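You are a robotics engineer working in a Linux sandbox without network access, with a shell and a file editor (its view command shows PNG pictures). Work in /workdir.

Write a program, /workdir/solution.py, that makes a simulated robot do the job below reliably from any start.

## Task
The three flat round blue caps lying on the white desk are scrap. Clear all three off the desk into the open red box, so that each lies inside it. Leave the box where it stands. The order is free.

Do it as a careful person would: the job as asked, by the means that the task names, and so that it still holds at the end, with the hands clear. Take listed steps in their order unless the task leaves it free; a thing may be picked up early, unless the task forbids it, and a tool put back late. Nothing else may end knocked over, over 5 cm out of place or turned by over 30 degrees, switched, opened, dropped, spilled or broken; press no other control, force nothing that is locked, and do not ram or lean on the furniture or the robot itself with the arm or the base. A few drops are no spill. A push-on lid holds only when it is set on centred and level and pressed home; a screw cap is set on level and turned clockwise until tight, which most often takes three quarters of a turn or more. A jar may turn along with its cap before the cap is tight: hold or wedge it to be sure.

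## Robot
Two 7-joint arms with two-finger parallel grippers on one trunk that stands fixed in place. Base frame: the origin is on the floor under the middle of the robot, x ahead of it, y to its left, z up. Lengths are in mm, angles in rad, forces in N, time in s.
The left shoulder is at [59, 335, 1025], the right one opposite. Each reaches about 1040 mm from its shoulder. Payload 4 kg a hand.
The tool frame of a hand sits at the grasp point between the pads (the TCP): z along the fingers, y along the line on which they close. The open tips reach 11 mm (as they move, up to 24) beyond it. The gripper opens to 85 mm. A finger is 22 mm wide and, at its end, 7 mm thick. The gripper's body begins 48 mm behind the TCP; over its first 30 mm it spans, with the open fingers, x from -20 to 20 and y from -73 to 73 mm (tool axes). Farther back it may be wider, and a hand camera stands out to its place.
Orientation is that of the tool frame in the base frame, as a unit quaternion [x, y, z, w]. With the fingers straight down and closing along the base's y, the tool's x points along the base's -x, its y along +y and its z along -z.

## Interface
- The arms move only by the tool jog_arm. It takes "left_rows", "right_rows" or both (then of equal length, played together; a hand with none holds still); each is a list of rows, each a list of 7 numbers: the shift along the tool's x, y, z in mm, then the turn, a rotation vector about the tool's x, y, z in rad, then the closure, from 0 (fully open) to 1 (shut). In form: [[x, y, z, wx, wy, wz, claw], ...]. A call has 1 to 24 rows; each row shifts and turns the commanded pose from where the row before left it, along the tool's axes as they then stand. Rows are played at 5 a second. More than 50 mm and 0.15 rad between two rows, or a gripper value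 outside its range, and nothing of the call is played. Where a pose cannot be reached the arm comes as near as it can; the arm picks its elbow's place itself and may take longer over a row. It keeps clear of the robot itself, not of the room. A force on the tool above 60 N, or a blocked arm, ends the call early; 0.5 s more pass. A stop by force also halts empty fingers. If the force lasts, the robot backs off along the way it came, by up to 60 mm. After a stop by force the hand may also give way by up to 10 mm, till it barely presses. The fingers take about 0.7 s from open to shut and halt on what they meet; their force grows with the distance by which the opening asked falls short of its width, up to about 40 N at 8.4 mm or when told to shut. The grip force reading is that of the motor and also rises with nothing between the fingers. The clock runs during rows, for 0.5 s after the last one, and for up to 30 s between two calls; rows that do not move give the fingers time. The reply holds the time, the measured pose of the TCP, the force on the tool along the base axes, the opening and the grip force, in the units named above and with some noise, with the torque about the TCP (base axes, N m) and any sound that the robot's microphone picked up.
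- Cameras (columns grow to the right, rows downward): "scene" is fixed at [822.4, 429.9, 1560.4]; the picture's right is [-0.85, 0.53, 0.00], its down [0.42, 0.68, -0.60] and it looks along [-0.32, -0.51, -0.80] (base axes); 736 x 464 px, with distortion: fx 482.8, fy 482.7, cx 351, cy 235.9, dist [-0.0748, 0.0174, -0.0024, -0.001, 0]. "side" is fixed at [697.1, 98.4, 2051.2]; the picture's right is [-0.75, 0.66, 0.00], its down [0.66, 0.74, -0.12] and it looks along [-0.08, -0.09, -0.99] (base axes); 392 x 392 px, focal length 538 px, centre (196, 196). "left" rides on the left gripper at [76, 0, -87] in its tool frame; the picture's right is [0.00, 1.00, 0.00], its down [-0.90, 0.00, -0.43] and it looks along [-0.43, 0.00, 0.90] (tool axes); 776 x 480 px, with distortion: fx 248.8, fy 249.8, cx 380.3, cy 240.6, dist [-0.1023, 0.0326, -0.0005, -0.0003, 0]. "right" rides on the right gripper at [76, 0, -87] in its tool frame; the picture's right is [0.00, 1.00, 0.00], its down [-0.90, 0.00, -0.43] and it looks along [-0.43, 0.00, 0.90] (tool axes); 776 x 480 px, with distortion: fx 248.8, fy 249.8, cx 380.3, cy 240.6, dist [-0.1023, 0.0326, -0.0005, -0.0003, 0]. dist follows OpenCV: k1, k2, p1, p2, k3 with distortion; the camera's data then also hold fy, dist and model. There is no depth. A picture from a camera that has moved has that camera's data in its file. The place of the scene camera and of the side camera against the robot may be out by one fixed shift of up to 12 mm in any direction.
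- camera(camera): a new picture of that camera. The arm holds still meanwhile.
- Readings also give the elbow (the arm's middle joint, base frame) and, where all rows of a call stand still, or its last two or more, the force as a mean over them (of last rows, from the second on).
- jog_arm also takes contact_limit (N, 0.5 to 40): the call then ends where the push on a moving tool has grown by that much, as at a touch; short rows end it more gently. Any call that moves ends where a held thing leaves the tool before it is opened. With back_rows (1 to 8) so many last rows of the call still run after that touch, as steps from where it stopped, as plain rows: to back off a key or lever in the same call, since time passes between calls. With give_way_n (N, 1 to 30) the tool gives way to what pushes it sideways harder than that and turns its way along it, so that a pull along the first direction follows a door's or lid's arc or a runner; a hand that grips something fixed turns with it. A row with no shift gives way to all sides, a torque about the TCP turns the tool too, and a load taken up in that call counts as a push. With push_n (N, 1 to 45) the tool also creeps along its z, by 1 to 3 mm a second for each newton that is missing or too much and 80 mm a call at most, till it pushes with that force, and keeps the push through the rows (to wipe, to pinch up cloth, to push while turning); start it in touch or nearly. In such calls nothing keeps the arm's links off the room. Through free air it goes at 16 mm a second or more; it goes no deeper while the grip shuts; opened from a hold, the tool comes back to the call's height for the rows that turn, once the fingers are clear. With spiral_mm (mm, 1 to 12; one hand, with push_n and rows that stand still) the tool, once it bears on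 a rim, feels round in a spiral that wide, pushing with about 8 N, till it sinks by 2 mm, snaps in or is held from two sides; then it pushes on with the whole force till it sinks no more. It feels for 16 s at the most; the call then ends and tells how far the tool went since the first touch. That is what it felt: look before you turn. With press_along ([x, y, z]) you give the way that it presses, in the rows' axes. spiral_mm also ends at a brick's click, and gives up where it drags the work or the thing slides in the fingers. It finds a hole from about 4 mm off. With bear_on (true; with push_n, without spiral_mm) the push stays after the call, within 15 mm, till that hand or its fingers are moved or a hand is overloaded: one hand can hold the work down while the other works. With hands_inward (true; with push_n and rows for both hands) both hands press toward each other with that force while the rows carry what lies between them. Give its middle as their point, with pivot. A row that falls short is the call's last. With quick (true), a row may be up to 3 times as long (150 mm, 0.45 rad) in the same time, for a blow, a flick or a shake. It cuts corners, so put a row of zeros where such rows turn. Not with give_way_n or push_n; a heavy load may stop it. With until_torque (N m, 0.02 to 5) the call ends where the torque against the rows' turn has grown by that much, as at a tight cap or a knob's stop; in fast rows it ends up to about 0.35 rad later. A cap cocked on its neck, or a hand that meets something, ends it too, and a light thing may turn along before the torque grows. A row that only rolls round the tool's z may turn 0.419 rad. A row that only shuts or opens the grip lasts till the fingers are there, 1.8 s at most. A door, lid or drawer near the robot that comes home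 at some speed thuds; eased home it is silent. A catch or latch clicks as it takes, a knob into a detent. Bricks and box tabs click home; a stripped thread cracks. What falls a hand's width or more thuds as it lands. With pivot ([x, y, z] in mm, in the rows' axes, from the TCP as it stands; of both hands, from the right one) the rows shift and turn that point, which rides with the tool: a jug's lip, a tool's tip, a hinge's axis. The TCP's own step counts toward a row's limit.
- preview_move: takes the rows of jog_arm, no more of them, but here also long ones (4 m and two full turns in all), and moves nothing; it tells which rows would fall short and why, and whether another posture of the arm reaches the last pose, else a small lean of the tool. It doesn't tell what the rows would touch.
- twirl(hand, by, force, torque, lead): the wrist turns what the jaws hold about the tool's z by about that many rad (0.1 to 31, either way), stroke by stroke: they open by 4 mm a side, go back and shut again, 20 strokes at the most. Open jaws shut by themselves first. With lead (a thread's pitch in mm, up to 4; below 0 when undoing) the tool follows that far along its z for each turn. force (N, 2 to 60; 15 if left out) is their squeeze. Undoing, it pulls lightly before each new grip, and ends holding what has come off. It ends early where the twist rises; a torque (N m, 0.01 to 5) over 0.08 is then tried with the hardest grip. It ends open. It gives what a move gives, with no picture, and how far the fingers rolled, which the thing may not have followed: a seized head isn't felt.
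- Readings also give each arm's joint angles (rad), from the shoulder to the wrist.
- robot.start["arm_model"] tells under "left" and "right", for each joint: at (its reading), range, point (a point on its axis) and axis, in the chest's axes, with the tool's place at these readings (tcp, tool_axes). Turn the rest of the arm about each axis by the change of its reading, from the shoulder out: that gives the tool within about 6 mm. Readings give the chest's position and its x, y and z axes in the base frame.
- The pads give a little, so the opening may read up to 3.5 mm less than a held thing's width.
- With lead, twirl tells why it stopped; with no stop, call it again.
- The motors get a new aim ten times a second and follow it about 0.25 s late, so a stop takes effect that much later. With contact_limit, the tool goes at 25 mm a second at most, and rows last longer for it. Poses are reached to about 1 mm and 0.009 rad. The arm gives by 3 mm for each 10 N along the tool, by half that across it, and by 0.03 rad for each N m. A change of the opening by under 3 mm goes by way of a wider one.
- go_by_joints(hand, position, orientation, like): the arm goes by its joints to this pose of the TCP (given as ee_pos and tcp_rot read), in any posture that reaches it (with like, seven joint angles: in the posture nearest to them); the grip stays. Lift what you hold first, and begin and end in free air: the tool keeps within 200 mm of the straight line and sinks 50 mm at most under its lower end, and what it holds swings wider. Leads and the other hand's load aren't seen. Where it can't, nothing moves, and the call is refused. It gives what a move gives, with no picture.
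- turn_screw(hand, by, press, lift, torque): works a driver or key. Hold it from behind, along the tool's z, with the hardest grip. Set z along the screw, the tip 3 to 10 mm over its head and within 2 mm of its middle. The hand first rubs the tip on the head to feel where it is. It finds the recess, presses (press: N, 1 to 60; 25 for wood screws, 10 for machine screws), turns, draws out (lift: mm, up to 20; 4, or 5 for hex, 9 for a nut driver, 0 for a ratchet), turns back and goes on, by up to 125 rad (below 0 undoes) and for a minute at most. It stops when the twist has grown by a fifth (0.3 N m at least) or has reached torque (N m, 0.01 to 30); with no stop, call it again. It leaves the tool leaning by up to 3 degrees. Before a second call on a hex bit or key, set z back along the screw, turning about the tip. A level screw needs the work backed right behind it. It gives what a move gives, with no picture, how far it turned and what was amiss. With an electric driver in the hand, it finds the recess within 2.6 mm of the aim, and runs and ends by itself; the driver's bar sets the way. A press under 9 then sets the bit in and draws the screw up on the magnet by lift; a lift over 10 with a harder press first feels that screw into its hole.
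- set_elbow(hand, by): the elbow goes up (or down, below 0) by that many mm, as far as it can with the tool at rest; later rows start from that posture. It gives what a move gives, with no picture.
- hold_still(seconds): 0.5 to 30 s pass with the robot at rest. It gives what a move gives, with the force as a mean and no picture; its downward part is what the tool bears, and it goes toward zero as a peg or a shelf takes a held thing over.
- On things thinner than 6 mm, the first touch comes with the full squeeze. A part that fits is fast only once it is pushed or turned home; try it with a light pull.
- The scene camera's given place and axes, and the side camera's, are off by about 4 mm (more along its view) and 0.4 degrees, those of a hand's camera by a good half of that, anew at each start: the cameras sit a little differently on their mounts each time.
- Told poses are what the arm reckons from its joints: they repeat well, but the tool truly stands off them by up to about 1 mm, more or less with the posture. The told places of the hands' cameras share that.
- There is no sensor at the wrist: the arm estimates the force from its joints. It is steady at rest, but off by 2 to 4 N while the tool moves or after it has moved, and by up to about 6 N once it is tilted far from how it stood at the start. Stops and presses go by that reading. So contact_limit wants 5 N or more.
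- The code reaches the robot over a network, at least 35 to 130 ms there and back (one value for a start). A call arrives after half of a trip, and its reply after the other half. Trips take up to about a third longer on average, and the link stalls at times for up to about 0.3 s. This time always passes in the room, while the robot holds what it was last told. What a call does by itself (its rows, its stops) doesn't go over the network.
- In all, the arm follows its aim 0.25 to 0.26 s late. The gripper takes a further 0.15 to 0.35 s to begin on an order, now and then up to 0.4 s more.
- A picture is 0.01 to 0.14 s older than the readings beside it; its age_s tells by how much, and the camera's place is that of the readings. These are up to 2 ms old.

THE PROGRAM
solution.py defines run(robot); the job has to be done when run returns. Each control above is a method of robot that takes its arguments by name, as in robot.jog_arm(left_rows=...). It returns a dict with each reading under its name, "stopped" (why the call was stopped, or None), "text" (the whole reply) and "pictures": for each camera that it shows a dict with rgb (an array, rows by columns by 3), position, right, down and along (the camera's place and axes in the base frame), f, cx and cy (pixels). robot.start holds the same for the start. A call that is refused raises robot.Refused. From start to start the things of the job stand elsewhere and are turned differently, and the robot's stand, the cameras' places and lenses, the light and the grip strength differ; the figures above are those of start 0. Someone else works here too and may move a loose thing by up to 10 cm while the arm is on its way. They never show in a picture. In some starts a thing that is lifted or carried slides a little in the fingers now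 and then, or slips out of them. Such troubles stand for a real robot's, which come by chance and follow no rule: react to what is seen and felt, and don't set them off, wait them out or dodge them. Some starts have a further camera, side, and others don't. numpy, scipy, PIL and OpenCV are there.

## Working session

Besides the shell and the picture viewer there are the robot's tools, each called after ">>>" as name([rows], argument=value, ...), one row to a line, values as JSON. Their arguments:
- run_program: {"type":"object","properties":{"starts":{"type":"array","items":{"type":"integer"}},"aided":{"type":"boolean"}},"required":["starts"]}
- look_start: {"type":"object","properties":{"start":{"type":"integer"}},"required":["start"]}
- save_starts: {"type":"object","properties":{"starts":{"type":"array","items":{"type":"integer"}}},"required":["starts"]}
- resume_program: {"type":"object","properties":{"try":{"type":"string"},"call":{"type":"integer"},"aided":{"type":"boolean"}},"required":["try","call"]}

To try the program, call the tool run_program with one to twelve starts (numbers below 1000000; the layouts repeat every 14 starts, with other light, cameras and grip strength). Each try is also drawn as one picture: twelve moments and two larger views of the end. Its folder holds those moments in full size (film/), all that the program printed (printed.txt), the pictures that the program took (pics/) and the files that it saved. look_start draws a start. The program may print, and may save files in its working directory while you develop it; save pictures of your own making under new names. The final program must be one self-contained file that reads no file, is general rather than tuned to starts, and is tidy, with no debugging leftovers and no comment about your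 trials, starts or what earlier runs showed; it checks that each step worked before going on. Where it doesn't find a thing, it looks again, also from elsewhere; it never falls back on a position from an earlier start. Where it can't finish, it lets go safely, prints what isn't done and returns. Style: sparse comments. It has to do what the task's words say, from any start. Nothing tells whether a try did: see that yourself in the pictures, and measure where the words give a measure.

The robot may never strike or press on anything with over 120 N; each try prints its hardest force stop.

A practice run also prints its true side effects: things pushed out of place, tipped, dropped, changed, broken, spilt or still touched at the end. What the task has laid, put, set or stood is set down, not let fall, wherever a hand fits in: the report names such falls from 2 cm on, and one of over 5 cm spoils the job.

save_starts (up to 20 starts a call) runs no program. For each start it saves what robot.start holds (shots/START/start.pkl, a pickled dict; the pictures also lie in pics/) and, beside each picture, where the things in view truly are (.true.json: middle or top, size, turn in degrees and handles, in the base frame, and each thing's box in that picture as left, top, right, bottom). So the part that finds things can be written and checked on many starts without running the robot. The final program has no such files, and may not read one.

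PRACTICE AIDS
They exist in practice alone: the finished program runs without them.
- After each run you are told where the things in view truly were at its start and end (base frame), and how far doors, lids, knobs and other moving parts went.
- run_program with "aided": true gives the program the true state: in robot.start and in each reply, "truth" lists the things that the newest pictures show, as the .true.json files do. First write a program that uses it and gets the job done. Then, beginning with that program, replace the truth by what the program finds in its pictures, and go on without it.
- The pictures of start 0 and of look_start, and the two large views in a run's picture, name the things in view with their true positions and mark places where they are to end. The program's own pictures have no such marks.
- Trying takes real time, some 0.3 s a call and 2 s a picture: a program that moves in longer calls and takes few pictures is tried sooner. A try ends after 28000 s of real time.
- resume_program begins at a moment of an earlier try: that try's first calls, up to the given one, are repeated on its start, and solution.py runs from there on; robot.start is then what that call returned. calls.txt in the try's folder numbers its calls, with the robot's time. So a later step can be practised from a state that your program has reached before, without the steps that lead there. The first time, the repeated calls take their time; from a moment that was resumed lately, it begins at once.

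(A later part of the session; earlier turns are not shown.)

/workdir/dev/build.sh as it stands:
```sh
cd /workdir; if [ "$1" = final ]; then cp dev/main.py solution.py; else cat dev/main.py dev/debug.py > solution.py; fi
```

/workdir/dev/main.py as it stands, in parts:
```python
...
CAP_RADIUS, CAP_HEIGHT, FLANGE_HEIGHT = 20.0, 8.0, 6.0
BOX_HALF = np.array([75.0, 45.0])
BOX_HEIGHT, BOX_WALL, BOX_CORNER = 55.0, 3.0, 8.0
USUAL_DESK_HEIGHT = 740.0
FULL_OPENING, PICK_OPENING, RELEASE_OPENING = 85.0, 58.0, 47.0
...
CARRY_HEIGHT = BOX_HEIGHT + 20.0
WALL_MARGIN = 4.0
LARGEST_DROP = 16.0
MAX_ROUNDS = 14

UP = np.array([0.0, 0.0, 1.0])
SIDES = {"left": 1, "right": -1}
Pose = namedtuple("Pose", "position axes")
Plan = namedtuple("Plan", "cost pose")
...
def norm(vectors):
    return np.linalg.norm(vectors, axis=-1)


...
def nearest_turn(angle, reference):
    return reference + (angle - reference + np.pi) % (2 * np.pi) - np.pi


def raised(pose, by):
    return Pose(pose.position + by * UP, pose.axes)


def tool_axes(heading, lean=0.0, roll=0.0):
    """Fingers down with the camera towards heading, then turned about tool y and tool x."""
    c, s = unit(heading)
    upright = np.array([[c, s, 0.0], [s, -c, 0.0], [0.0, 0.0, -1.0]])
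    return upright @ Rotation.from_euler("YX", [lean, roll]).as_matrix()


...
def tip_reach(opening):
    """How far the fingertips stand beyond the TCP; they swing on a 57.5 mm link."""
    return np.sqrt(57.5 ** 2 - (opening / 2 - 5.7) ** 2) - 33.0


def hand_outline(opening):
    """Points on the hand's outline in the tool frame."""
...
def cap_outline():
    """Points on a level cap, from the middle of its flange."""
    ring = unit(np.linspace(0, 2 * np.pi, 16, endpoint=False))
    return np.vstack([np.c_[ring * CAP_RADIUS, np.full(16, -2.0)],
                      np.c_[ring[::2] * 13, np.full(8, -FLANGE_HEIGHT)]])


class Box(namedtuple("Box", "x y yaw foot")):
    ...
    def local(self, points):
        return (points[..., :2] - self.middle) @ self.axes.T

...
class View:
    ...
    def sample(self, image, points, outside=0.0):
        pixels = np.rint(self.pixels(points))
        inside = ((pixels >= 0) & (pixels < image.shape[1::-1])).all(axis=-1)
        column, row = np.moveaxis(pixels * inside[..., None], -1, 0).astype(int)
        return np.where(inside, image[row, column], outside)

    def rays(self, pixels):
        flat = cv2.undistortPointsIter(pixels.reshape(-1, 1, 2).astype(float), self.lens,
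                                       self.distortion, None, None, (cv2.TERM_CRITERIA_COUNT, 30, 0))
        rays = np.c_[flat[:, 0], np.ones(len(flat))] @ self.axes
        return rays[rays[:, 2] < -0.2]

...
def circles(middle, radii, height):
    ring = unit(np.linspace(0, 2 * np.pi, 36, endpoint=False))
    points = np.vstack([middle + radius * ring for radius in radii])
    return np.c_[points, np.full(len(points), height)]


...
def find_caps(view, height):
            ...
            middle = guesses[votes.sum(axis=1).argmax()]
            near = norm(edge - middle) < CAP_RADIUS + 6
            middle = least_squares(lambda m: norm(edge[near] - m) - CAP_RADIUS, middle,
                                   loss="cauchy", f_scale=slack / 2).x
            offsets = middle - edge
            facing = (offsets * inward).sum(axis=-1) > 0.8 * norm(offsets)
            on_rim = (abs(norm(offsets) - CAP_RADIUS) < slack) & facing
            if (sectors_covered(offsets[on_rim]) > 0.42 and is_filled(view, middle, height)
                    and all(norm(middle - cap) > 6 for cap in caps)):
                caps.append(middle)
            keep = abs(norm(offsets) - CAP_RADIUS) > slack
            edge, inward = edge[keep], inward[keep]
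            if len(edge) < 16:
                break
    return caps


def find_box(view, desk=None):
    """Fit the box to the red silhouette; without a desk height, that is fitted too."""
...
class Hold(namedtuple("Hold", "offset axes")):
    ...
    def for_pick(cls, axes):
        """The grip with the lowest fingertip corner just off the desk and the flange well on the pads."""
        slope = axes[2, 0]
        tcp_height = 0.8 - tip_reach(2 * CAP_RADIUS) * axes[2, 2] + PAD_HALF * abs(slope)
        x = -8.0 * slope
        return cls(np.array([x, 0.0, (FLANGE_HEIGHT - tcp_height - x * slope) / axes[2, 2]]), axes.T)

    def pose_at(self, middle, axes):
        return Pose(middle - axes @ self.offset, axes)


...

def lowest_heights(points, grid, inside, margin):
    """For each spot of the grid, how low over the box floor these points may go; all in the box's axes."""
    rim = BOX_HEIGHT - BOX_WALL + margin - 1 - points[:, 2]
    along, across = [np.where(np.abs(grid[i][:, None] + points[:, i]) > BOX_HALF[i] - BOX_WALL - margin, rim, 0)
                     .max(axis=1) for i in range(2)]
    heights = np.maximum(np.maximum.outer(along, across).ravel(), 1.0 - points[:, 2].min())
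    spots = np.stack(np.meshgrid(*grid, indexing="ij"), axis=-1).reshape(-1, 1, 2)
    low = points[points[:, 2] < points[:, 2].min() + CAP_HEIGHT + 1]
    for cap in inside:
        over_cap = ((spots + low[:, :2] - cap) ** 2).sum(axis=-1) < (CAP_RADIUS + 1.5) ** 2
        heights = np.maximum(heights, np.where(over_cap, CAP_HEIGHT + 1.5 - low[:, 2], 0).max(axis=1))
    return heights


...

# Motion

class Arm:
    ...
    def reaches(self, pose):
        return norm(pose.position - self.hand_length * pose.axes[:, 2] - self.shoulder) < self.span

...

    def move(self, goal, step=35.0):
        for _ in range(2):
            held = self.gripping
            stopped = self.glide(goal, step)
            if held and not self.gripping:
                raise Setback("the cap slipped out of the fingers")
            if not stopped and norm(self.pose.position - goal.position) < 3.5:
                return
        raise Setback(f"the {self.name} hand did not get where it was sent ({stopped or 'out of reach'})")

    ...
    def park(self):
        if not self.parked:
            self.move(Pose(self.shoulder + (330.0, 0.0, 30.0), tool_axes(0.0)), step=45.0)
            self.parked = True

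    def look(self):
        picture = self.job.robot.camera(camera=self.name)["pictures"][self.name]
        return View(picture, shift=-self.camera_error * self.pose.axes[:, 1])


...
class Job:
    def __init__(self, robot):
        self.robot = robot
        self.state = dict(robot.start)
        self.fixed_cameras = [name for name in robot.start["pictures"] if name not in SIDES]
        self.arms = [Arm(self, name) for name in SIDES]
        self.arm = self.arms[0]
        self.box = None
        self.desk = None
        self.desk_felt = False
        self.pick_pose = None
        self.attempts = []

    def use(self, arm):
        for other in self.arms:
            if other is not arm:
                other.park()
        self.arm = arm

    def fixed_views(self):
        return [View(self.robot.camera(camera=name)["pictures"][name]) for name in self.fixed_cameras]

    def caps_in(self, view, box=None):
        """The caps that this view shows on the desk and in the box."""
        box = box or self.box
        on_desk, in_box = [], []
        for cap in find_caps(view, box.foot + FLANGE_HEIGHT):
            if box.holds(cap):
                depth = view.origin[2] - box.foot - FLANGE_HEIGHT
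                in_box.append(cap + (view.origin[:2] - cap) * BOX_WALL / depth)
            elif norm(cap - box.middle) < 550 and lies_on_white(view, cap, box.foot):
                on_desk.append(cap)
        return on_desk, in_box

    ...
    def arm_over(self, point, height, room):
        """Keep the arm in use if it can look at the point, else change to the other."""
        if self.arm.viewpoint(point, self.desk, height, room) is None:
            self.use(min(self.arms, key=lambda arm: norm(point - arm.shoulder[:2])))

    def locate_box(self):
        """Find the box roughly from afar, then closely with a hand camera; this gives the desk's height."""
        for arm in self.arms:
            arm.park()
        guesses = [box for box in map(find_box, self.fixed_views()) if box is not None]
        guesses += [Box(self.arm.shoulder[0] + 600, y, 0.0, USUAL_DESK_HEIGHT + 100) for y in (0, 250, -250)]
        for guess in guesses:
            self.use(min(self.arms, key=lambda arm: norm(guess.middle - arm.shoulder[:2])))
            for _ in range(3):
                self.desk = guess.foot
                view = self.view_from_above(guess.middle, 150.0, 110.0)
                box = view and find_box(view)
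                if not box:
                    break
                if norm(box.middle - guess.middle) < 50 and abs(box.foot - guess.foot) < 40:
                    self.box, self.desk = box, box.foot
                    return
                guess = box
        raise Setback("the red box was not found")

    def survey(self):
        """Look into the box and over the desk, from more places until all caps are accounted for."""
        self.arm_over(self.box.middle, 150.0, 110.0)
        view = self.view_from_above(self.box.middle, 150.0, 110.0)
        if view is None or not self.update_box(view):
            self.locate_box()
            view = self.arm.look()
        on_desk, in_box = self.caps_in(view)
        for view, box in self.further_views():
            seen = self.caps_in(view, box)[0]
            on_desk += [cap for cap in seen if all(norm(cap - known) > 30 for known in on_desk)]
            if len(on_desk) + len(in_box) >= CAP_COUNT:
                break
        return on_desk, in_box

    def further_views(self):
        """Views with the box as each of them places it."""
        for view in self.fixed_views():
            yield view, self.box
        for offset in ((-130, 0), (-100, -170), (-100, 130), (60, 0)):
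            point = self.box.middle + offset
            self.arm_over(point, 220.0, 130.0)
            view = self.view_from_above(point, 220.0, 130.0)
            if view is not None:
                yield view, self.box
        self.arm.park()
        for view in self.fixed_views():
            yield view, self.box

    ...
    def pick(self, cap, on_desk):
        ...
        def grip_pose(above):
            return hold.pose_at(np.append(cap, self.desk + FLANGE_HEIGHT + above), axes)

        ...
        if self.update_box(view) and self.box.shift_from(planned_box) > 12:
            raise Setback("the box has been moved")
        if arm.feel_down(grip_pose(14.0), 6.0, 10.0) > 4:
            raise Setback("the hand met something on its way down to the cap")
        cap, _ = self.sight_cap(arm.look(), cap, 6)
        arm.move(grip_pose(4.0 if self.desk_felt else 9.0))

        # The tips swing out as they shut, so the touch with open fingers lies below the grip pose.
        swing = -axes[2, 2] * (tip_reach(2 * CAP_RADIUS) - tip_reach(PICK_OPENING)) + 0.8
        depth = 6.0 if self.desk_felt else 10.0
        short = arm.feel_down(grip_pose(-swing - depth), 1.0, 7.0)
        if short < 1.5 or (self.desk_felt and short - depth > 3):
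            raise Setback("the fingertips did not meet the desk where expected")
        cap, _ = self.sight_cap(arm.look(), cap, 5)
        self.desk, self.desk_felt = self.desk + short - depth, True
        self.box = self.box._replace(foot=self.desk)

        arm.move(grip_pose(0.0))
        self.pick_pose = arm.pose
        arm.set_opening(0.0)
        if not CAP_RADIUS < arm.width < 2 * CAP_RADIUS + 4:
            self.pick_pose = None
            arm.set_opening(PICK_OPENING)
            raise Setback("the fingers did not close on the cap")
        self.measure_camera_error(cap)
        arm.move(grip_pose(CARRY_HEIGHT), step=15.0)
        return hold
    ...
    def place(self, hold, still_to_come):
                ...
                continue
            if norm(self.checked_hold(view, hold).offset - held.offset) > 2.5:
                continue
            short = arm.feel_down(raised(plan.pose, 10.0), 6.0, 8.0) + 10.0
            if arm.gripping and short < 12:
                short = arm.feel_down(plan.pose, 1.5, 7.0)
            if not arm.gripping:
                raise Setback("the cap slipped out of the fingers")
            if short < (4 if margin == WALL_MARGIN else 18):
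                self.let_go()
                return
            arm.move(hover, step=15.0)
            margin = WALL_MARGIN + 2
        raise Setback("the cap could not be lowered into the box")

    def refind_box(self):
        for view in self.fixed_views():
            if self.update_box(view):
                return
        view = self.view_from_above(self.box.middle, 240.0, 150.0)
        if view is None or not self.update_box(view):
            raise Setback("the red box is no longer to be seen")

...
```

```bash
cd /workdir; python3 - <<'EOF'
s=open('dev/main.py').read()
def rep(a,b):
    global s
    assert s.count(a)==1,(s.count(a),a)
    s=s.replace(a,b)
rep("BOX_HEIGHT, BOX_WALL, BOX_CORNER = 55.0, 3.0, 8.0","BOX_HEIGHT, BOX_WALL, BOX_FLOOR, BOX_CORNER = 55.0, 3.0, 4.0, 8.0")
rep("rim = BOX_HEIGHT - BOX_WALL + margin - 1","rim = BOX_HEIGHT - BOX_FLOOR + margin - 1")
rep("cap + (view.origin[:2] - cap) * BOX_WALL / depth","cap + (view.origin[:2] - cap) * BOX_FLOOR / depth")
rep("return rays[rays[:, 2] < -0.2]","return rays[rays[:, 2] < -0.4 * norm(rays)]")
rep("all(norm(middle - cap) > 6 for cap in caps)","all(norm(middle - cap) > 12 for cap in caps)")
rep("tcp_height = 0.8 - tip","tcp_height = TIP_CLEARANCE - tip")
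rep("- tip_reach(PICK_OPENING)) + 0.8","- tip_reach(PICK_OPENING)) + TIP_CLEARANCE")
rep("WALL_MARGIN = 4.0\n","TIP_CLEARANCE = 1.0\nWALL_MARGIN = 4.0\n")
a=s.index('def lowest_heights'); b=s.index('# Motion')
s=s[:a]+'''def lowest_heights(points, inside, margin):
    """For each spot, how low over the box floor these points may go; all in the box's axes."""
    over_rim = BOX_HEIGHT - BOX_FLOOR + margin - 1 - points[:, 2]
    room = BOX_HALF - BOX_WALL - margin
    along, across = [np.where(abs(SPOT_GRID[i][:, None] + points[:, i]) > room[i], over_rim, 0).max(axis=1)
                     for i in range(2)]
    heights = np.maximum(np.maximum.outer(along, across).ravel(), 0.5 - points[:, 2].min())
    low = points[points[:, 2] < points[:, 2].min() + CAP_HEIGHT + 1]
    for cap in inside:
        over_cap = ((SPOTS[:, None] + low[:, :2] - cap) ** 2).sum(axis=-1) < (CAP_RADIUS + 1.5) ** 2
        heights = np.maximum(heights, np.where(over_cap, CAP_HEIGHT + 1 - low[:, 2], 0).max(axis=1))
    return heights


def overlap(caps, others):
    return 3 * np.maximum(2 * CAP_RADIUS + 5 - norm(caps[:, None] - others), 0)


def placings(arm, hold, box, inside, margin):
    """Cost and pose for each spot. The hand fits the box lengthwise only, and leans to get at its ends."""
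    outline = np.vstack([hand_outline(RELEASE_OPENING) - hold.offset, cap_outline() @ hold.axes.T])
    bearing = arm.bearing(box.middle)
    headings = [nearest_turn(box.yaw + side + skew, bearing)
                for side in (-np.pi / 2, np.pi / 2) for skew in np.radians((-12, 0, 12))]
    headings = [heading for heading in headings if abs(heading - bearing) < np.radians(110)]
    costs, poses = np.full(len(SPOTS), np.inf), [None] * len(SPOTS)
    for angles in product(headings, np.radians(np.arange(-10, 31, 5)), np.radians(np.arange(-20, 21, 4))):
        axes = tool_axes(*angles)
        points = outline @ axes.T
        heights = lowest_heights(np.c_[points[:, :2] @ box.axes.T, points[:, 2]], inside, margin)
        drop = heights - FLANGE_HEIGHT
        slant = np.arccos(min(1.0, (axes @ hold.axes)[2, 2]))
        cost = drop + 3 * np.maximum(drop - 9, 0) + 5 * slant
        pose = hold.pose_at(np.c_[box.middle + SPOTS @ box.axes, box.foot + BOX_FLOOR + heights], axes)
        usable = (drop < LARGEST_DROP) & arm.reaches(pose) & arm.reaches(raised(pose, CARRY_HEIGHT))
        for i in np.flatnonzero(usable & (cost < costs)):
            costs[i], poses[i] = cost[i], Pose(pose.position[i], axes)
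    return costs + overlap(SPOTS, inside).sum(axis=1), poses


def plan_place(arm, hold, box, inside, still_to_come, margin=WALL_MARGIN):
    """The pose that brings the held cap down to a free part of the floor and leaves room for the rest."""
    inside = box.local(np.reshape(inside, (-1, 2)))
    costs, poses = placings(arm, hold, box, inside, margin)
    if not np.isfinite(costs).any():
        return None
    if still_to_come:
        nearer = arm.job.nearest_arm(box.middle)
        later = costs if nearer is arm else np.minimum(costs, placings(nearer, hold, box, inside, margin)[0])
        spots, later = SPOTS[np.isfinite(later)], later[np.isfinite(later)]
        second, mutual = overlap(SPOTS, spots) + later, overlap(spots, spots)
        if still_to_come > 1:
            second = np.array([(row[:, None] + row + mutual).min(axis=1) for row in second])
        costs = costs + 0.9 * second.min(axis=1)
    return Plan(costs.min(), poses[costs.argmin()])


'''+s[b:]
rep('''MAX_ROUNDS = 14
''','''SPOT_GRID = np.arange(-44, 45, 4.0), np.arange(-17.5, 18, 2.5)
SPOTS = np.array(list(product(*SPOT_GRID)))
MAX_ROUNDS = 14
''')
rep('''    def use(self, arm):''','''    def nearest_arm(self, point):
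        return min(self.arms, key=lambda arm: norm(point - arm.shoulder[:2]))

    def use(self, arm):''')
rep("self.use(min(self.arms, key=lambda arm: norm(point - arm.shoulder[:2])))","self.use(self.nearest_arm(point))")
rep("self.use(min(self.arms, key=lambda arm: norm(guess.middle - arm.shoulder[:2])))","self.use(self.nearest_arm(guess.middle))")
rep('''        self.fixed_cameras = [name for name in robot.start["pictures"] if name not in SIDES]
''','''        self.fixed_cameras = {name: np.zeros(3) for name in robot.start["pictures"] if name not in SIDES}
''')
rep('''        return [View(self.robot.camera(camera=name)["pictures"][name]) for name in self.fixed_cameras]
''','''        for name, shift in self.fixed_cameras.items():
            yield View(self.robot.camera(camera=name)["pictures"][name], shift)

    def align_fixed_cameras(self, views):
        """Shift the fixed cameras so that they place the box where the hand camera does."""
        for name, view in zip(self.fixed_cameras, views):
            box = find_box(view, self.desk)
            if box is not None and norm(self.box.middle - box.middle) < 40:
                self.fixed_cameras[name][:2] += self.box.middle - box.middle
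''')
rep('''    def caps_in(self, view, box=None):
        """The caps that this view shows on the desk and in the box."""
        box = box or self.box
''','''    def caps_in(self, view):
        """The caps that this view shows on the desk and in the box."""
        box = self.box
''')
rep('''        guesses = [box for box in map(find_box, self.fixed_views()) if box is not None]
''','''        views = list(self.fixed_views())
        guesses = [box for box in map(find_box, views) if box is not None]
''')
rep('''                    self.box, self.desk = box, box.foot
''','''                    self.box, self.desk = box, box.foot
                    self.align_fixed_cameras(views)
''')
rep('''        for view, box in self.further_views():
            seen = self.caps_in(view, box)[0]
''','''        for view in self.further_views():
            seen = self.caps_in(view)[0]
''')
rep('''        """Views with the box as each of them places it."""
        for view in self.fixed_views():
            yield view, self.box
''','''        yield from self.fixed_views()
''')
rep('''                yield view, self.box
        self.arm.park()
        for view in self.fixed_views():
            yield view, self.box
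''','''                yield view
        self.arm.park()
        yield from self.fixed_views()
''')
rep('''    def move(self, goal, step=35.0):
        for _ in range(2):
''','''    def settle(self, goal):
        """Make up for what friction and sag leave of a small move."""
        for _ in range(3):
            self.move(goal)
            error = self.pose.position - goal.position
            if abs(error[2]) < 0.7 and norm(error) < 2:
                return

    def move(self, goal, step=35.0):
        for _ in range(2):
''')
rep("        arm.move(grip_pose(0.0))\n","        arm.settle(grip_pose(0.0))\n")
rep('''            if short < (4 if margin == WALL_MARGIN else 18):
''','''            if short < (4 if margin == WALL_MARGIN else 18) and self.is_in_box(held):
''')
rep('''    def refind_box(self):''','''    def is_in_box(self, hold):
        pose, view = self.arm.pose, self.arm.look()
        middle = pose.position + pose.axes @ hold.offset
        around = circles(middle[:2], (CAP_RADIUS + 8, CAP_RADIUS + 16), self.desk + BOX_FLOOR)
        return view.sample(view.red, around).mean() > view.sample(view.light, around).mean()

    def refind_box(self):''')
open('dev/main.py','w').write(s)
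EOF
sh dev/build.sh; python3 dev/t3.py | cut -c1-150 | awk '/^[0-9]/{print $1; next}{print}' | sed 's/pick c=/c=/' | cut -c1-120 | sed -n '1,12p;25,28p'
```

```text
0
    right c=5 h=39 lean=12 place c=29 uv=[-32.  12.] drop=7.9 h=15 tilt=28 slant=17 dmin=99 t=1.9
    left  c=2 h=-84 lean=3 place c=39 uv=[32. 18.] drop=8.7 h=-2 tilt=19 slant=17 dmin=64 t=2.3
    left  c=1 h=-36 lean=2 place c=33 uv=[  4. -10.] drop=8.6 h=-0 tilt=11 slant=8 dmin=39 t=2.4
1
    right c=0 h=16 lean=0 place c=10 uv=[28. 18.] drop=4.7 h=4 tilt=8 slant=8 dmin=99 t=1.9
    right c=0 h=40 lean=0 place c=8 uv=[ -0. -18.] drop=3.5 h=4 tilt=6 slant=6 dmin=45 t=1.8
    left  c=3 h=-43 lean=10 place c=5 uv=[-28.  18.] drop=4.2 h=4 tilt=8 slant=13 dmin=45 t=2.4
2
    right c=0 h=25 lean=0 place c=20 uv=[ 0. 15.] drop=3.5 h=12 tilt=10 slant=10 dmin=99 t=1.4
    right c=3 h=40 lean=10 place c=29 uv=[-32. -15.] drop=10.5 h=0 tilt=9 slant=9 dmin=44 t=1.9
    left  c=0 h=-44 lean=0 place c=9 uv=[ 32. -18.] drop=8.7 h=0 tilt=16 slant=16 dmin=46 t=1.9
6
    right c=1 h=34 lean=2 place c=34 uv=[-28.  18.] drop=8.4 h=14 tilt=31 slant=29 dmin=99 t=3.5
    left  c=0 h=-20 lean=0 place c=41 uv=[  8. -10.] drop=9.1 h=-0 tilt=11 slant=11 dmin=45 t=2.9
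    left  c=4 h=-37 lean=12 place c=38 uv=[32. 18.] drop=10.7 h=-2 tilt=23 slant=14 dmin=36 t=1.2
```

>>> run_program(starts=[2,3,4,5,6,7])

```text
start 2: the program ran to its end; ended at 131 s after 89 calls; force stops 0; side effects: none; picture: runs/005_start2/film.png
truly, at the start (base frame, mm): dispensed cylinder cap middle [521.0, -118.0, 764.0], turned 83.0 degrees; reject box middle [720.0, 0.0, 787.0], turned -90.0 degrees; stray cylinder cap middle [635.0, 142.0, 764.0], turned -104.0 degrees; cylinder cap middle [713.0, -154.0, 764.0], turned -7.0 degrees; network cable middle [810.0, 65.0, 750.0]
truly, at the end (base frame, mm): dispensed cylinder cap middle [709.0, -39.0, 768.0], turned 125.0 degrees; reject box middle [720.0, 0.0, 787.0], turned -90.0 degrees; stray cylinder cap middle [706.0, 35.0, 768.0], turned -146.0 degrees; cylinder cap middle [733.0, 2.0, 768.0], turned -11.0 degrees
truly, parts that move: emergency stop slides from 0 (shut) to 7 (open) mm: 0 at the start, 0 to 0 on the way, 0 at the end; enter key slides from 0 (shut) to 2 (open) mm: -0 at the start, -0 to -0 on the way, -0 at the end; laptop lid turns from 0 (shut) to 130 (open) degrees: 112 at the start, 112 to 112 on the way, 112 at the end; pressure knob turns from -90 (shut) to 90 (open) degrees: 90 at the start, 90 to 90 on the way, 90 at the end
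All three caps lie in the box.

start 3: the program ran to its end; ended at 200 s after 139 calls; force stops 0; side effects: none; picture: runs/005_start3/film.png
truly, at the start (base frame, mm): dispensed cylinder cap middle [644.0, 120.0, 764.0], turned -110.0 degrees; reject box middle [748.0, -78.0, 787.0], turned 78.0 degrees; stray cylinder cap middle [576.0, -36.0, 764.0], turned -54.0 degrees; cylinder cap middle [591.0, -165.0, 764.0], turned 117.0 degrees
truly, at the end (base frame, mm): dispensed cylinder cap middle [761.0, -119.0, 768.0], turned 158.0 degrees; reject box middle [748.0, -79.0, 787.0], turned 78.0 degrees; stray cylinder cap middle [733.0, -75.0, 768.0], turned -83.0 degrees; cylinder cap middle [775.0, -49.0, 768.0], turned 87.0 degrees
truly, parts that move: air shut-off valve turns from 0 (shut) to 90 (open) degrees: 90 at the start, 90 to 90 on the way, 90 at the end; emergency stop slides from 0 (shut) to 7 (open) mm: 0 at the start, 0 to 0 on the way, 0 at the end; pressure knob turns from -90 (shut) to 90 (open) degrees: 90 at the start, 90 to 90 on the way, 90 at the end; laptop lid turns from 0 (shut) to 130 (open) degrees: 112 at the start, 112 to 112 on the way, 112 at the end; enter key slides from 0 (shut) to 2 (open) mm: -0 at the start, -0 to -0 on the way, -0 at the end
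Setback: the cap is no longer where it was seen
Setback: the cap could not be lowered into the box
All three caps lie in the box.

start 4: the program ran to its end; ended at 477 s after 326 calls; force stops 0; side effects: none; picture: runs/005_start4/film.png
truly, at the start (base frame, mm): dispensed cylinder cap middle [729.0, 87.0, 764.0], turned 25.0 degrees; reject box middle [588.0, -48.0, 787.0], turned 0.0 degrees; stray cylinder cap middle [675.0, -160.0, 764.0], turned -24.0 degrees; cylinder cap middle [525.0, -142.0, 764.0], turned 49.0 degrees
truly, at the end (base frame, mm): dispensed cylinder cap middle [587.0, -66.0, 768.0], turned -45.0 degrees; reject box middle [588.0, -48.0, 787.0], turned 0.0 degrees; stray cylinder cap middle [554.0, -27.0, 768.0], turned -79.0 degrees; cylinder cap middle [616.0, -31.0, 768.0], turned 79.0 degrees; belt selector middle [515.0, 701.0, 870.0], turned to 0.0 degrees (shut -50.0, open 50.0); main switch middle [648.0, 650.0, 869.0], turned to 90.0 degrees (shut 0.0, open 90.0); reset key middle [584.0, 695.0, 865.0], slid to -0.0 (shut 0.0, open 3.0)
truly, parts that move: emergency stop slides from 0 (shut) to 7 (open) mm: 0 at the start, 0 to 0 on the way, 0 at the end; stopper switch turns from 0 (shut) to 60 (open) degrees: 0 at the start, 0 to 0 on the way, 0 at the end; belt selector turns from -50 (shut) to 50 (open) degrees: 0 at the start, 0 to 0 on the way, 0 at the end; main switch turns from 0 (shut) to 90 (open) degrees: 90 at the start, 90 to 90 on the way, 90 at the end; reset key slides from 0 (shut) to 3 (open) mm: -0 at the start, -0 to -0 on the way, -0 at the end; cap pusher slides from 0 (shut) to 80 (open) mm: 0 at the start, 0 to 0 on the way, 0 at the end; enter key slides from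 0 (shut) to 2 (open) mm: -0 at the start, -0 to -0 on the way, -0 at the end
Setback: the cap could not be lowered into the box
Setback: the cap could not be lowered into the box
Setback: the cap could not be lowered into the box
Setback: the cap could not be lowered into the box
Setback: the cap could not be lowered into the box
All three caps lie in the box.

start 5: the program ran to its end; ended at 129 s after 99 calls; force stops 0; side effects: none; picture: runs/005_start5/film.png
truly, at the start (base frame, mm): dispensed cylinder cap middle [690.0, 156.0, 764.0], turned -117.0 degrees; reject box middle [700.0, -53.0, 787.0], turned 95.0 degrees; stray cylinder cap middle [545.0, -65.0, 764.0], turned -146.0 degrees; cylinder cap middle [522.0, 31.0, 764.0], turned 135.0 degrees
truly, at the end (base frame, mm): dispensed cylinder cap middle [722.0, -52.0, 768.0], turned -106.0 degrees; reject box middle [700.0, -53.0, 787.0], turned 95.0 degrees; stray cylinder cap middle [688.0, -86.0, 768.0], turned -169.0 degrees; cylinder cap middle [684.0, -27.0, 768.0], turned 102.0 degrees
truly, parts that move: air shut-off valve turns from 0 (shut) to 90 (open) degrees: 90 at the start, 90 to 90 on the way, 90 at the end; emergency stop slides from 0 (shut) to 7 (open) mm: 0 at the start, 0 to 0 on the way, 0 at the end; pressure knob turns from -90 (shut) to 90 (open) degrees: 90 at the start, 90 to 90 on the way, 90 at the end; enter key slides from 0 (shut) to 2 (open) mm: -0 at the start, -0 to -0 on the way, -0 at the end
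Setback: the cap is no longer where it was seen
All three caps lie in the box.

start 6: the program ran to its end; ended at 317 s after 245 calls; force stops 0; side effects: none; picture: runs/005_start6/film.png
truly, at the start (base frame, mm): dispensed cylinder cap middle [670.0, -121.0, 764.0], turned -139.0 degrees; reject box middle [770.0, 50.0, 787.0], turned -90.0 degrees; stray cylinder cap middle [641.0, 123.0, 764.0], turned 104.0 degrees; cylinder cap middle [571.0, 154.0, 764.0], turned 142.0 degrees
truly, at the end (base frame, mm): dispensed cylinder cap middle [670.0, -121.0, 764.0], turned -139.0 degrees; reject box middle [770.0, 50.0, 787.0], turned -90.0 degrees; stray cylinder cap middle [641.0, 123.0, 764.0], turned 104.0 degrees; cylinder cap middle [571.0, 154.0, 764.0], turned 143.0 degrees; air shut-off valve middle [409.0, 762.0, 934.0], turned to 90.0 degrees (shut 0.0, open 90.0); pressure knob middle [342.0, 761.0, 934.0], turned to 90.0 degrees (shut -90.0, open 90.0)
truly, parts that move: air shut-off valve turns from 0 (shut) to 90 (open) degrees: 90 at the start, 90 to 90 on the way, 90 at the end; pressure knob turns from -90 (shut) to 90 (open) degrees: 90 at the start, 90 to 90 on the way, 90 at the end; enter key slides from 0 (shut) to 2 (open) mm: -0 at the start, -0 to -0 on the way, -0 at the end
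Setback: the cap could not be lowered into the box
Setback: the fingertips did not meet the desk where expected
Setback: the fingertips did not meet the desk where expected
Setback: the fingertips did not meet the desk where expected
Setback: the fingertips did not meet the desk where expected
Setback: the fingertips did not meet the desk where expected
Setback: the fingertips did not meet the desk where expected
Setback: the fingertips did not meet the desk where expected
Setback: the fingertips did not meet the desk where expected
Setback: the fingertips did not meet the desk where expected
Setback: the fingertips did not meet the desk where expected
Setback: the fingertips did not meet the desk where expected
Setback: the fingertips did not meet the desk where expected
Setback: the fingertips did not meet the desk where expected
Not done: 0 of 3 caps seen in the box, 3 on the desk.

start 7: the program ran to its end; ended at 229 s after 171 calls; force stops 0; side effects: none; picture: runs/005_start7/film.png
truly, at the start (base frame, mm): dispensed cylinder cap middle [707.0, 125.0, 764.0], turned -163.0 degrees; reject box middle [690.0, 9.0, 787.0], turned 91.0 degrees; stray cylinder cap middle [527.0, 126.0, 764.0], turned 41.0 degrees; cylinder cap middle [605.0, -163.0, 764.0], turned -67.0 degrees
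truly, at the end (base frame, mm): dispensed cylinder cap middle [675.0, 38.0, 768.0], turned -78.0 degrees; reject box middle [690.0, 9.0, 787.0], turned 91.0 degrees; stray cylinder cap middle [675.0, -22.0, 768.0], turned 66.0 degrees; cylinder cap middle [708.0, 6.0, 768.0], turned -24.0 degrees; air shut-off valve middle [359.0, 712.0, 934.0], turned to 90.0 degrees (shut 0.0, open 90.0); emergency stop middle [444.0, 698.0, 888.0], slid to 0.0 (shut 0.0, open 7.0); pressure knob middle [292.0, 711.0, 934.0], turned to 90.0 degrees (shut -90.0, open 90.0)
truly, parts that move: air shut-off valve turns from 0 (shut) to 90 (open) degrees: 90 at the start, 90 to 90 on the way, 90 at the end; emergency stop slides from 0 (shut) to 7 (open) mm: 0 at the start, 0 to 0 on the way, 0 at the end; pressure knob turns from -90 (shut) to 90 (open) degrees: 90 at the start, 90 to 90 on the way, 90 at the end
Setback: the cap could not be lowered into the box
Setback: the cap could not be lowered into the box
All three caps lie in the box.
```

```bash
cd /workdir; cat > dev/lg <<'EOF'
#!/bin/sh
sed "s/stopped in row/STOP/; s/(left hand): the force.*//; s/(right hand): the force.*//; s/{'contact_limit': /L/; s/ q7=[^ ]* el=[^ ]*//; s/, /,/g" "$@" | cut -c1-150
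EOF
chmod +x dev/lg; dev/lg runs/005_start6/log.txt | sed -n '3,92p'
```

```text
    box None
    box [777.4,46.2,89.8,761.7]
  t=16.5 left rows=11  p=[714.4,72.9,934.2] w=85.3 F=[1.2,-0.7,0.4] q4=0.504 
    box [768.4,49.2,89.9,750.2]
    box [766.2,51.8,-89.4,750.2]
    box [777.7,45.7,89.8,750.2]
  t=18.5 left rows=1  p=[701.6,75.9,922.7] w=85.3 F=[0.1,-0.3,-0.5] q4=0.56 
    box [768.0,49.1,89.8,750.2]
    caps desk [[666.7,-123.8],[637.5,123.2],[566.8,154.8]] box []
    caps desk [[667.8,-125.2],[637.6,122.5]] box []
CHOOSE left [566.8,154.8]
  t=22.4 left rows=6  p=[494.9,180.3,882.5] w=58.4 F=[1.6,-1.3,-0.6] q4=1.709 
    caps desk [[568.5,153.4],[638.8,122.1]] box []
    box None
PICK [568.5,153.4] cost 0.0 h -20.0 lean 0.0
  t=24.0 left rows=3  p=[568.5,153.0,848.3] w=58.4 F=[-0.1,-0.7,-0.2] q4=1.443 
    caps desk [[638.6,122.0],[567.7,153.6]] box []
    box None
  t=27.1 left rows=11 L10.0} p=[567.8,153.9,788.0] w=58.4 F=[0.2,0.4,0.2] q4=1.494 
    caps desk [[638.8,121.9],[567.6,154.0]] box []
  t=28.1 left rows=1  p=[567.9,153.4,783.2] w=58.4 F=[0.1,-0.5,0.6] q4=1.504 
  t=30.6 left rows=24 L7.0} p=[567.3,153.4,779.1] w=58.4 F=[0.6,0.6,1.7] q4=1.508 STOP 10 
    caps desk [[639.0,121.6],[567.7,153.8]] box []
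  t=31.7 left rows=1  p=[568.5,154.1,783.4] w=58.4 F=[0.5,0.2,-0.6] q4=1.492 
  t=33.7 left rows=2  p=[568.3,154.1,783.4] w=39.6 F=[1.5,0.7,0.1] q4=1.494 
    camerr 1.1 desk 759.5
  t=36.2 left rows=5  p=[567.5,153.8,856.9] w=39.6 F=[0.1,-1.1,-0.9] q4=1.44 
  t=38.3 left rows=7  p=[697.3,78.3,868.8] w=39.6 F=[-0.9,0.7,0.4] q4=0.618 
    box None
    box [775.2,46.9,90.9,759.5]
  t=39.5 left rows=1  p=[704.5,75.9,866.2] w=39.6 F=[0.5,-0.4,-0.2] q4=0.524 
    box None
    box [775.2,46.9,-89.3,759.5]
  t=40.8 left rows=1  p=[705.2,75.0,868.3] w=39.6 F=[0.8,1.4,-0.3] q4=0.545 
    box None
    box [775.2,46.9,91.0,759.5]
  t=42.0 left rows=1  p=[704.6,75.1,866.2] w=39.6 F=[0.9,-0.3,0.2] q4=0.52 
    box None
    box [775.2,46.9,-89.3,759.5]
  t=43.2 left rows=1  p=[705.0,76.3,868.0] w=39.6 F=[0.1,-1.5,-0.5] q4=0.52 
    box None
    box [775.3,46.9,-89.2,759.5]
Setback: the cap could not be lowered into the box
  t=45.6 left rows=7  p=[567.7,153.1,858.2] w=39.6 F=[1.1,-1.3,0.8] q4=1.44 
  t=51.7 left rows=25 L8.0} p=[569.3,155.1,783.2] w=39.6 F=[1.5,-0.3,1.9] q4=1.496 
  t=53.0 left rows=2  p=[568.3,155.1,782.5] w=47.2 F=[1.1,0.1,-1.0] q4=1.492 
  t=54.6 left rows=5  p=[568.7,155.4,858.0] w=47.2 F=[-0.1,-0.3,-1.4] q4=1.431 
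  t=56.3 left rows=5  p=[712.3,72.6,932.5] w=58.4 F=[-0.7,-0.1,0.6] q4=0.545 
    box None
  t=59.9 left rows=10  p=[390.3,334.8,1054.5] w=58.4 F=[0.5,-1.2,-0.3] q4=1.768 
    box None
    box [768.1,49.7,89.8,761.8]
  t=64.0 left rows=11  p=[700.1,77.0,935.6] w=58.4 F=[0.2,0.4,0.1] q4=0.52 
    box [768.5,50.2,89.8,750.4]
    box [768.6,49.1,90.5,750.4]
    box [768.3,49.2,89.8,750.4]
    caps desk [[667.1,-122.4],[638.2,124.3],[567.2,156.6]] box []
    caps desk [[667.9,-124.3],[637.8,123.5]] box []
CHOOSE right [638.2,124.3]
  t=69.2 left rows=10  p=[390.5,335.1,1052.3] w=58.4 F=[-0.3,0.0,1.1] q4=1.775 
  t=72.3 right rows=13  p=[578.3,78.0,883.5] w=58.4 F=[0.2,-1.1,0.5] q4=0.771 
    caps desk [[643.3,122.2],[569.4,155.1],[674.1,-138.5]] box []
    box None
PICK [643.3,122.2] cost 2.0 h 38.0 lean 7.0
  t=73.7 right rows=3  p=[641.8,121.2,850.9] w=58.4 F=[-1.1,-0.9,-0.1] q4=0.539 
    caps desk [[640.5,119.6]] box []
    box None
  t=77.0 right rows=11 L10.0} p=[640.1,118.3,789.5] w=58.0 F=[-1.3,-0.8,0.6] q4=0.651 
    caps desk [[639.9,119.2]] box []
  t=77.9 right rows=1  p=[638.7,119.0,780.3] w=58.4 F=[0.9,-0.8,2.0] q4=0.686 
  t=79.8 right rows=16 L7.0} p=[638.7,118.5,780.2] w=58.4 F=[0.7,-1.5,3.4] q4=0.654 STOP 7 
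Setback: the fingertips did not meet the desk where expected
  t=81.5 right rows=5  p=[638.9,118.4,849.6] w=58.4 F=[-0.9,0.9,1.4] q4=0.576 
  t=82.9 right rows=4  p=[697.3,12.0,923.8] w=58.4 F=[0.4,0.8,-0.1] q4=0.632 
    box None
  t=86.0 right rows=11  p=[389.3,-335.3,1056.6] w=58.4 F=[0.0,-0.3,0.3] q4=1.765 
    box None
    box [768.2,50.7,89.8,761.8]
  t=90.0 left rows=11  p=[700.4,79.0,935.3] w=58.4 F=[0.5,-1.6,-1.4] q4=0.529 
    box [768.3,50.1,89.9,750.4]
    box [768.5,50.2,90.5,750.4]
    box [768.5,50.2,89.9,750.4]
    caps desk [[666.9,-122.4],[638.2,124.3],[567.3,156.3]] box []
    caps desk [[667.7,-124.3],[637.4,123.4]] box []
CHOOSE left [666.9,-122.4]
  t=93.8 left rows=5  p=[605.4,-77.4,883.6] w=58.4 F=[0.8,-1.0,-0.2] q4=0.611 
    caps desk [[668.1,-120.2],[639.4,127.4]] box []
    box [771.7,53.7,89.8,750.4]
PICK [668.1,-120.2] cost 3.0 h -37.0 lean 10.0
  t=95.4 left rows=3  p=[667.1,-118.2,850.9] w=58.4 F=[-0.3,0.2,0.8] q4=0.49 
```

```bash
cd /workdir; for s in 3 4 7; do echo == $s; dev/lg runs/005_start$s/log.txt | grep -m1 -B22 'could not be lowered' | grep -v 'caps desk'; done
```

```text
== 3
    box None
  t=129.6 right rows=6  p=[677.8,-103.2,867.4] w=39.3 F=[2.3,-0.5,-0.7] q4=0.812 
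    box [750.0,-76.8,77.9,759.8]
    slid [-0.9,0.0,-0.1] 
PLACE uv [-32.0,-17.5] xy [760.4,-111.8] drop 9.3 h -14.0 tilt 23.0 inside [[35.4,-20.3],[1.3,15.1]]
  t=132.0 right rows=6  p=[757.6,-107.1,865.5] w=39.3 F=[1.5,-0.9,0.9] q4=0.67 
    box None
  t=134.3 right rows=6  p=[678.7,-103.7,867.7] w=39.3 F=[1.8,0.1,-0.4] q4=0.81 
    box [749.8,-76.8,77.9,759.8]
    slid [-0.9,0.0,-0.1] 
PLACE uv [-32.0,-17.5] xy [760.2,-111.8] drop 9.3 h -14.0 tilt 23.0 inside [[35.3,-20.3],[1.3,15.0]]
  t=137.7 right rows=6  p=[757.0,-108.1,865.3] w=39.3 F=[0.0,-0.1,1.9] q4=0.679 
    box None
  t=140.5 right rows=6  p=[678.3,-103.2,867.5] w=39.3 F=[1.7,-0.6,-0.4] q4=0.803 
    box [749.9,-77.0,77.9,759.8]
    slid [-1.1,0.0,-0.1] 
PLACE uv [-32.0,-17.5] xy [760.3,-112.0] drop 9.2 h -14.0 tilt 23.0 inside [[35.3,-20.2],[1.3,15.1]]
  t=143.0 right rows=6  p=[756.6,-105.6,865.4] w=39.3 F=[0.0,0.4,1.2] q4=0.688 
    box None
Setback: the cap could not be lowered into the box
== 4
    box [590.4,-50.5,180.1,759.7]
  t=93.9 right rows=9  p=[523.5,-86.3,867.8] w=39.3 F=[-0.4,0.8,-2.0] q4=1.471 
    box [588.5,-48.8,181.6,759.7]
    slid [-0.3,0.0,0.0] 
PLACE uv [-28.0,-17.5] xy [616.0,-30.6] drop 4.7 h 92.0 tilt 8.0 inside [[2.6,17.9]]
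  t=97.1 right rows=9  p=[613.7,-30.6,861.7] w=39.3 F=[-1.2,-1.4,-3.5] q4=1.182 
    box [589.4,-50.6,-0.1,759.7]
  t=99.7 right rows=9  p=[522.4,-86.9,867.1] w=39.3 F=[2.1,-0.4,-0.9] q4=1.477 
    box [588.2,-48.7,1.5,759.7]
    slid [-0.2,0.0,0.0] 
PLACE uv [28.0,17.5] xy [615.7,-30.5] drop 4.7 h 92.0 tilt 8.0 inside [[-2.5,-17.9]]
  t=102.9 right rows=9  p=[613.4,-29.0,860.7] w=39.3 F=[-3.1,-1.5,-1.5] q4=1.187 
    box [589.8,-50.7,0.0,759.7]
  t=105.6 right rows=9  p=[522.9,-87.7,868.0] w=39.3 F=[0.5,-1.7,-0.9] q4=1.478 
    box [588.4,-48.7,1.7,759.7]
    slid [-0.2,0.0,0.0] 
PLACE uv [28.0,15.0] xy [616.0,-32.9] drop 4.7 h 92.0 tilt 8.0 inside [[-3.0,-17.8]]
  t=108.7 right rows=9  p=[613.7,-31.8,861.6] w=39.3 F=[-2.2,-1.3,-1.5] q4=1.196 
    box [589.7,-51.1,179.9,759.7]
Setback: the cap could not be lowered into the box
== 7
  t=73.5 left rows=5  p=[669.7,-20.9,863.9] w=39.6 F=[1.1,0.7,-1.7] q4=0.527 
    box None
  t=75.3 left rows=5  p=[620.8,43.9,868.8] w=39.6 F=[-0.6,0.4,-1.0] q4=0.99 
    box [687.4,8.6,91.8,760.4]
    slid [2.5,0.0,0.1] 
PLACE uv [-32.0,17.5] xy [670.9,-24.0] drop 6.9 h 2.0 tilt 13.0 inside [[-1.9,-17.3]]
  t=77.8 left rows=5  p=[669.7,-20.5,864.1] w=39.6 F=[-0.2,0.6,-2.7] q4=0.513 
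    box None
  t=79.6 left rows=5  p=[620.4,44.0,868.2] w=39.6 F=[0.0,0.8,-1.1] q4=0.976 
    box None
    box [688.2,8.8,91.0,760.4]
  t=80.9 left rows=1  p=[620.2,44.0,867.9] w=39.6 F=[0.6,0.1,-0.5] q4=0.991 
    box [687.5,8.6,91.9,760.4]
    slid [3.0,0.0,0.1] 
PLACE uv [-32.0,17.5] xy [671.1,-24.0] drop 6.8 h 2.0 tilt 13.0 inside [[-1.8,-17.3]]
  t=83.5 left rows=5  p=[670.3,-20.6,864.7] w=39.6 F=[1.0,0.8,-3.4] q4=0.534 
    box None
  t=85.5 left rows=5  p=[620.5,44.1,869.5] w=39.6 F=[1.0,-0.2,0.0] q4=0.976 
    box None
    box [688.2,8.7,91.0,760.4]
Setback: the cap could not be lowered into the box
```

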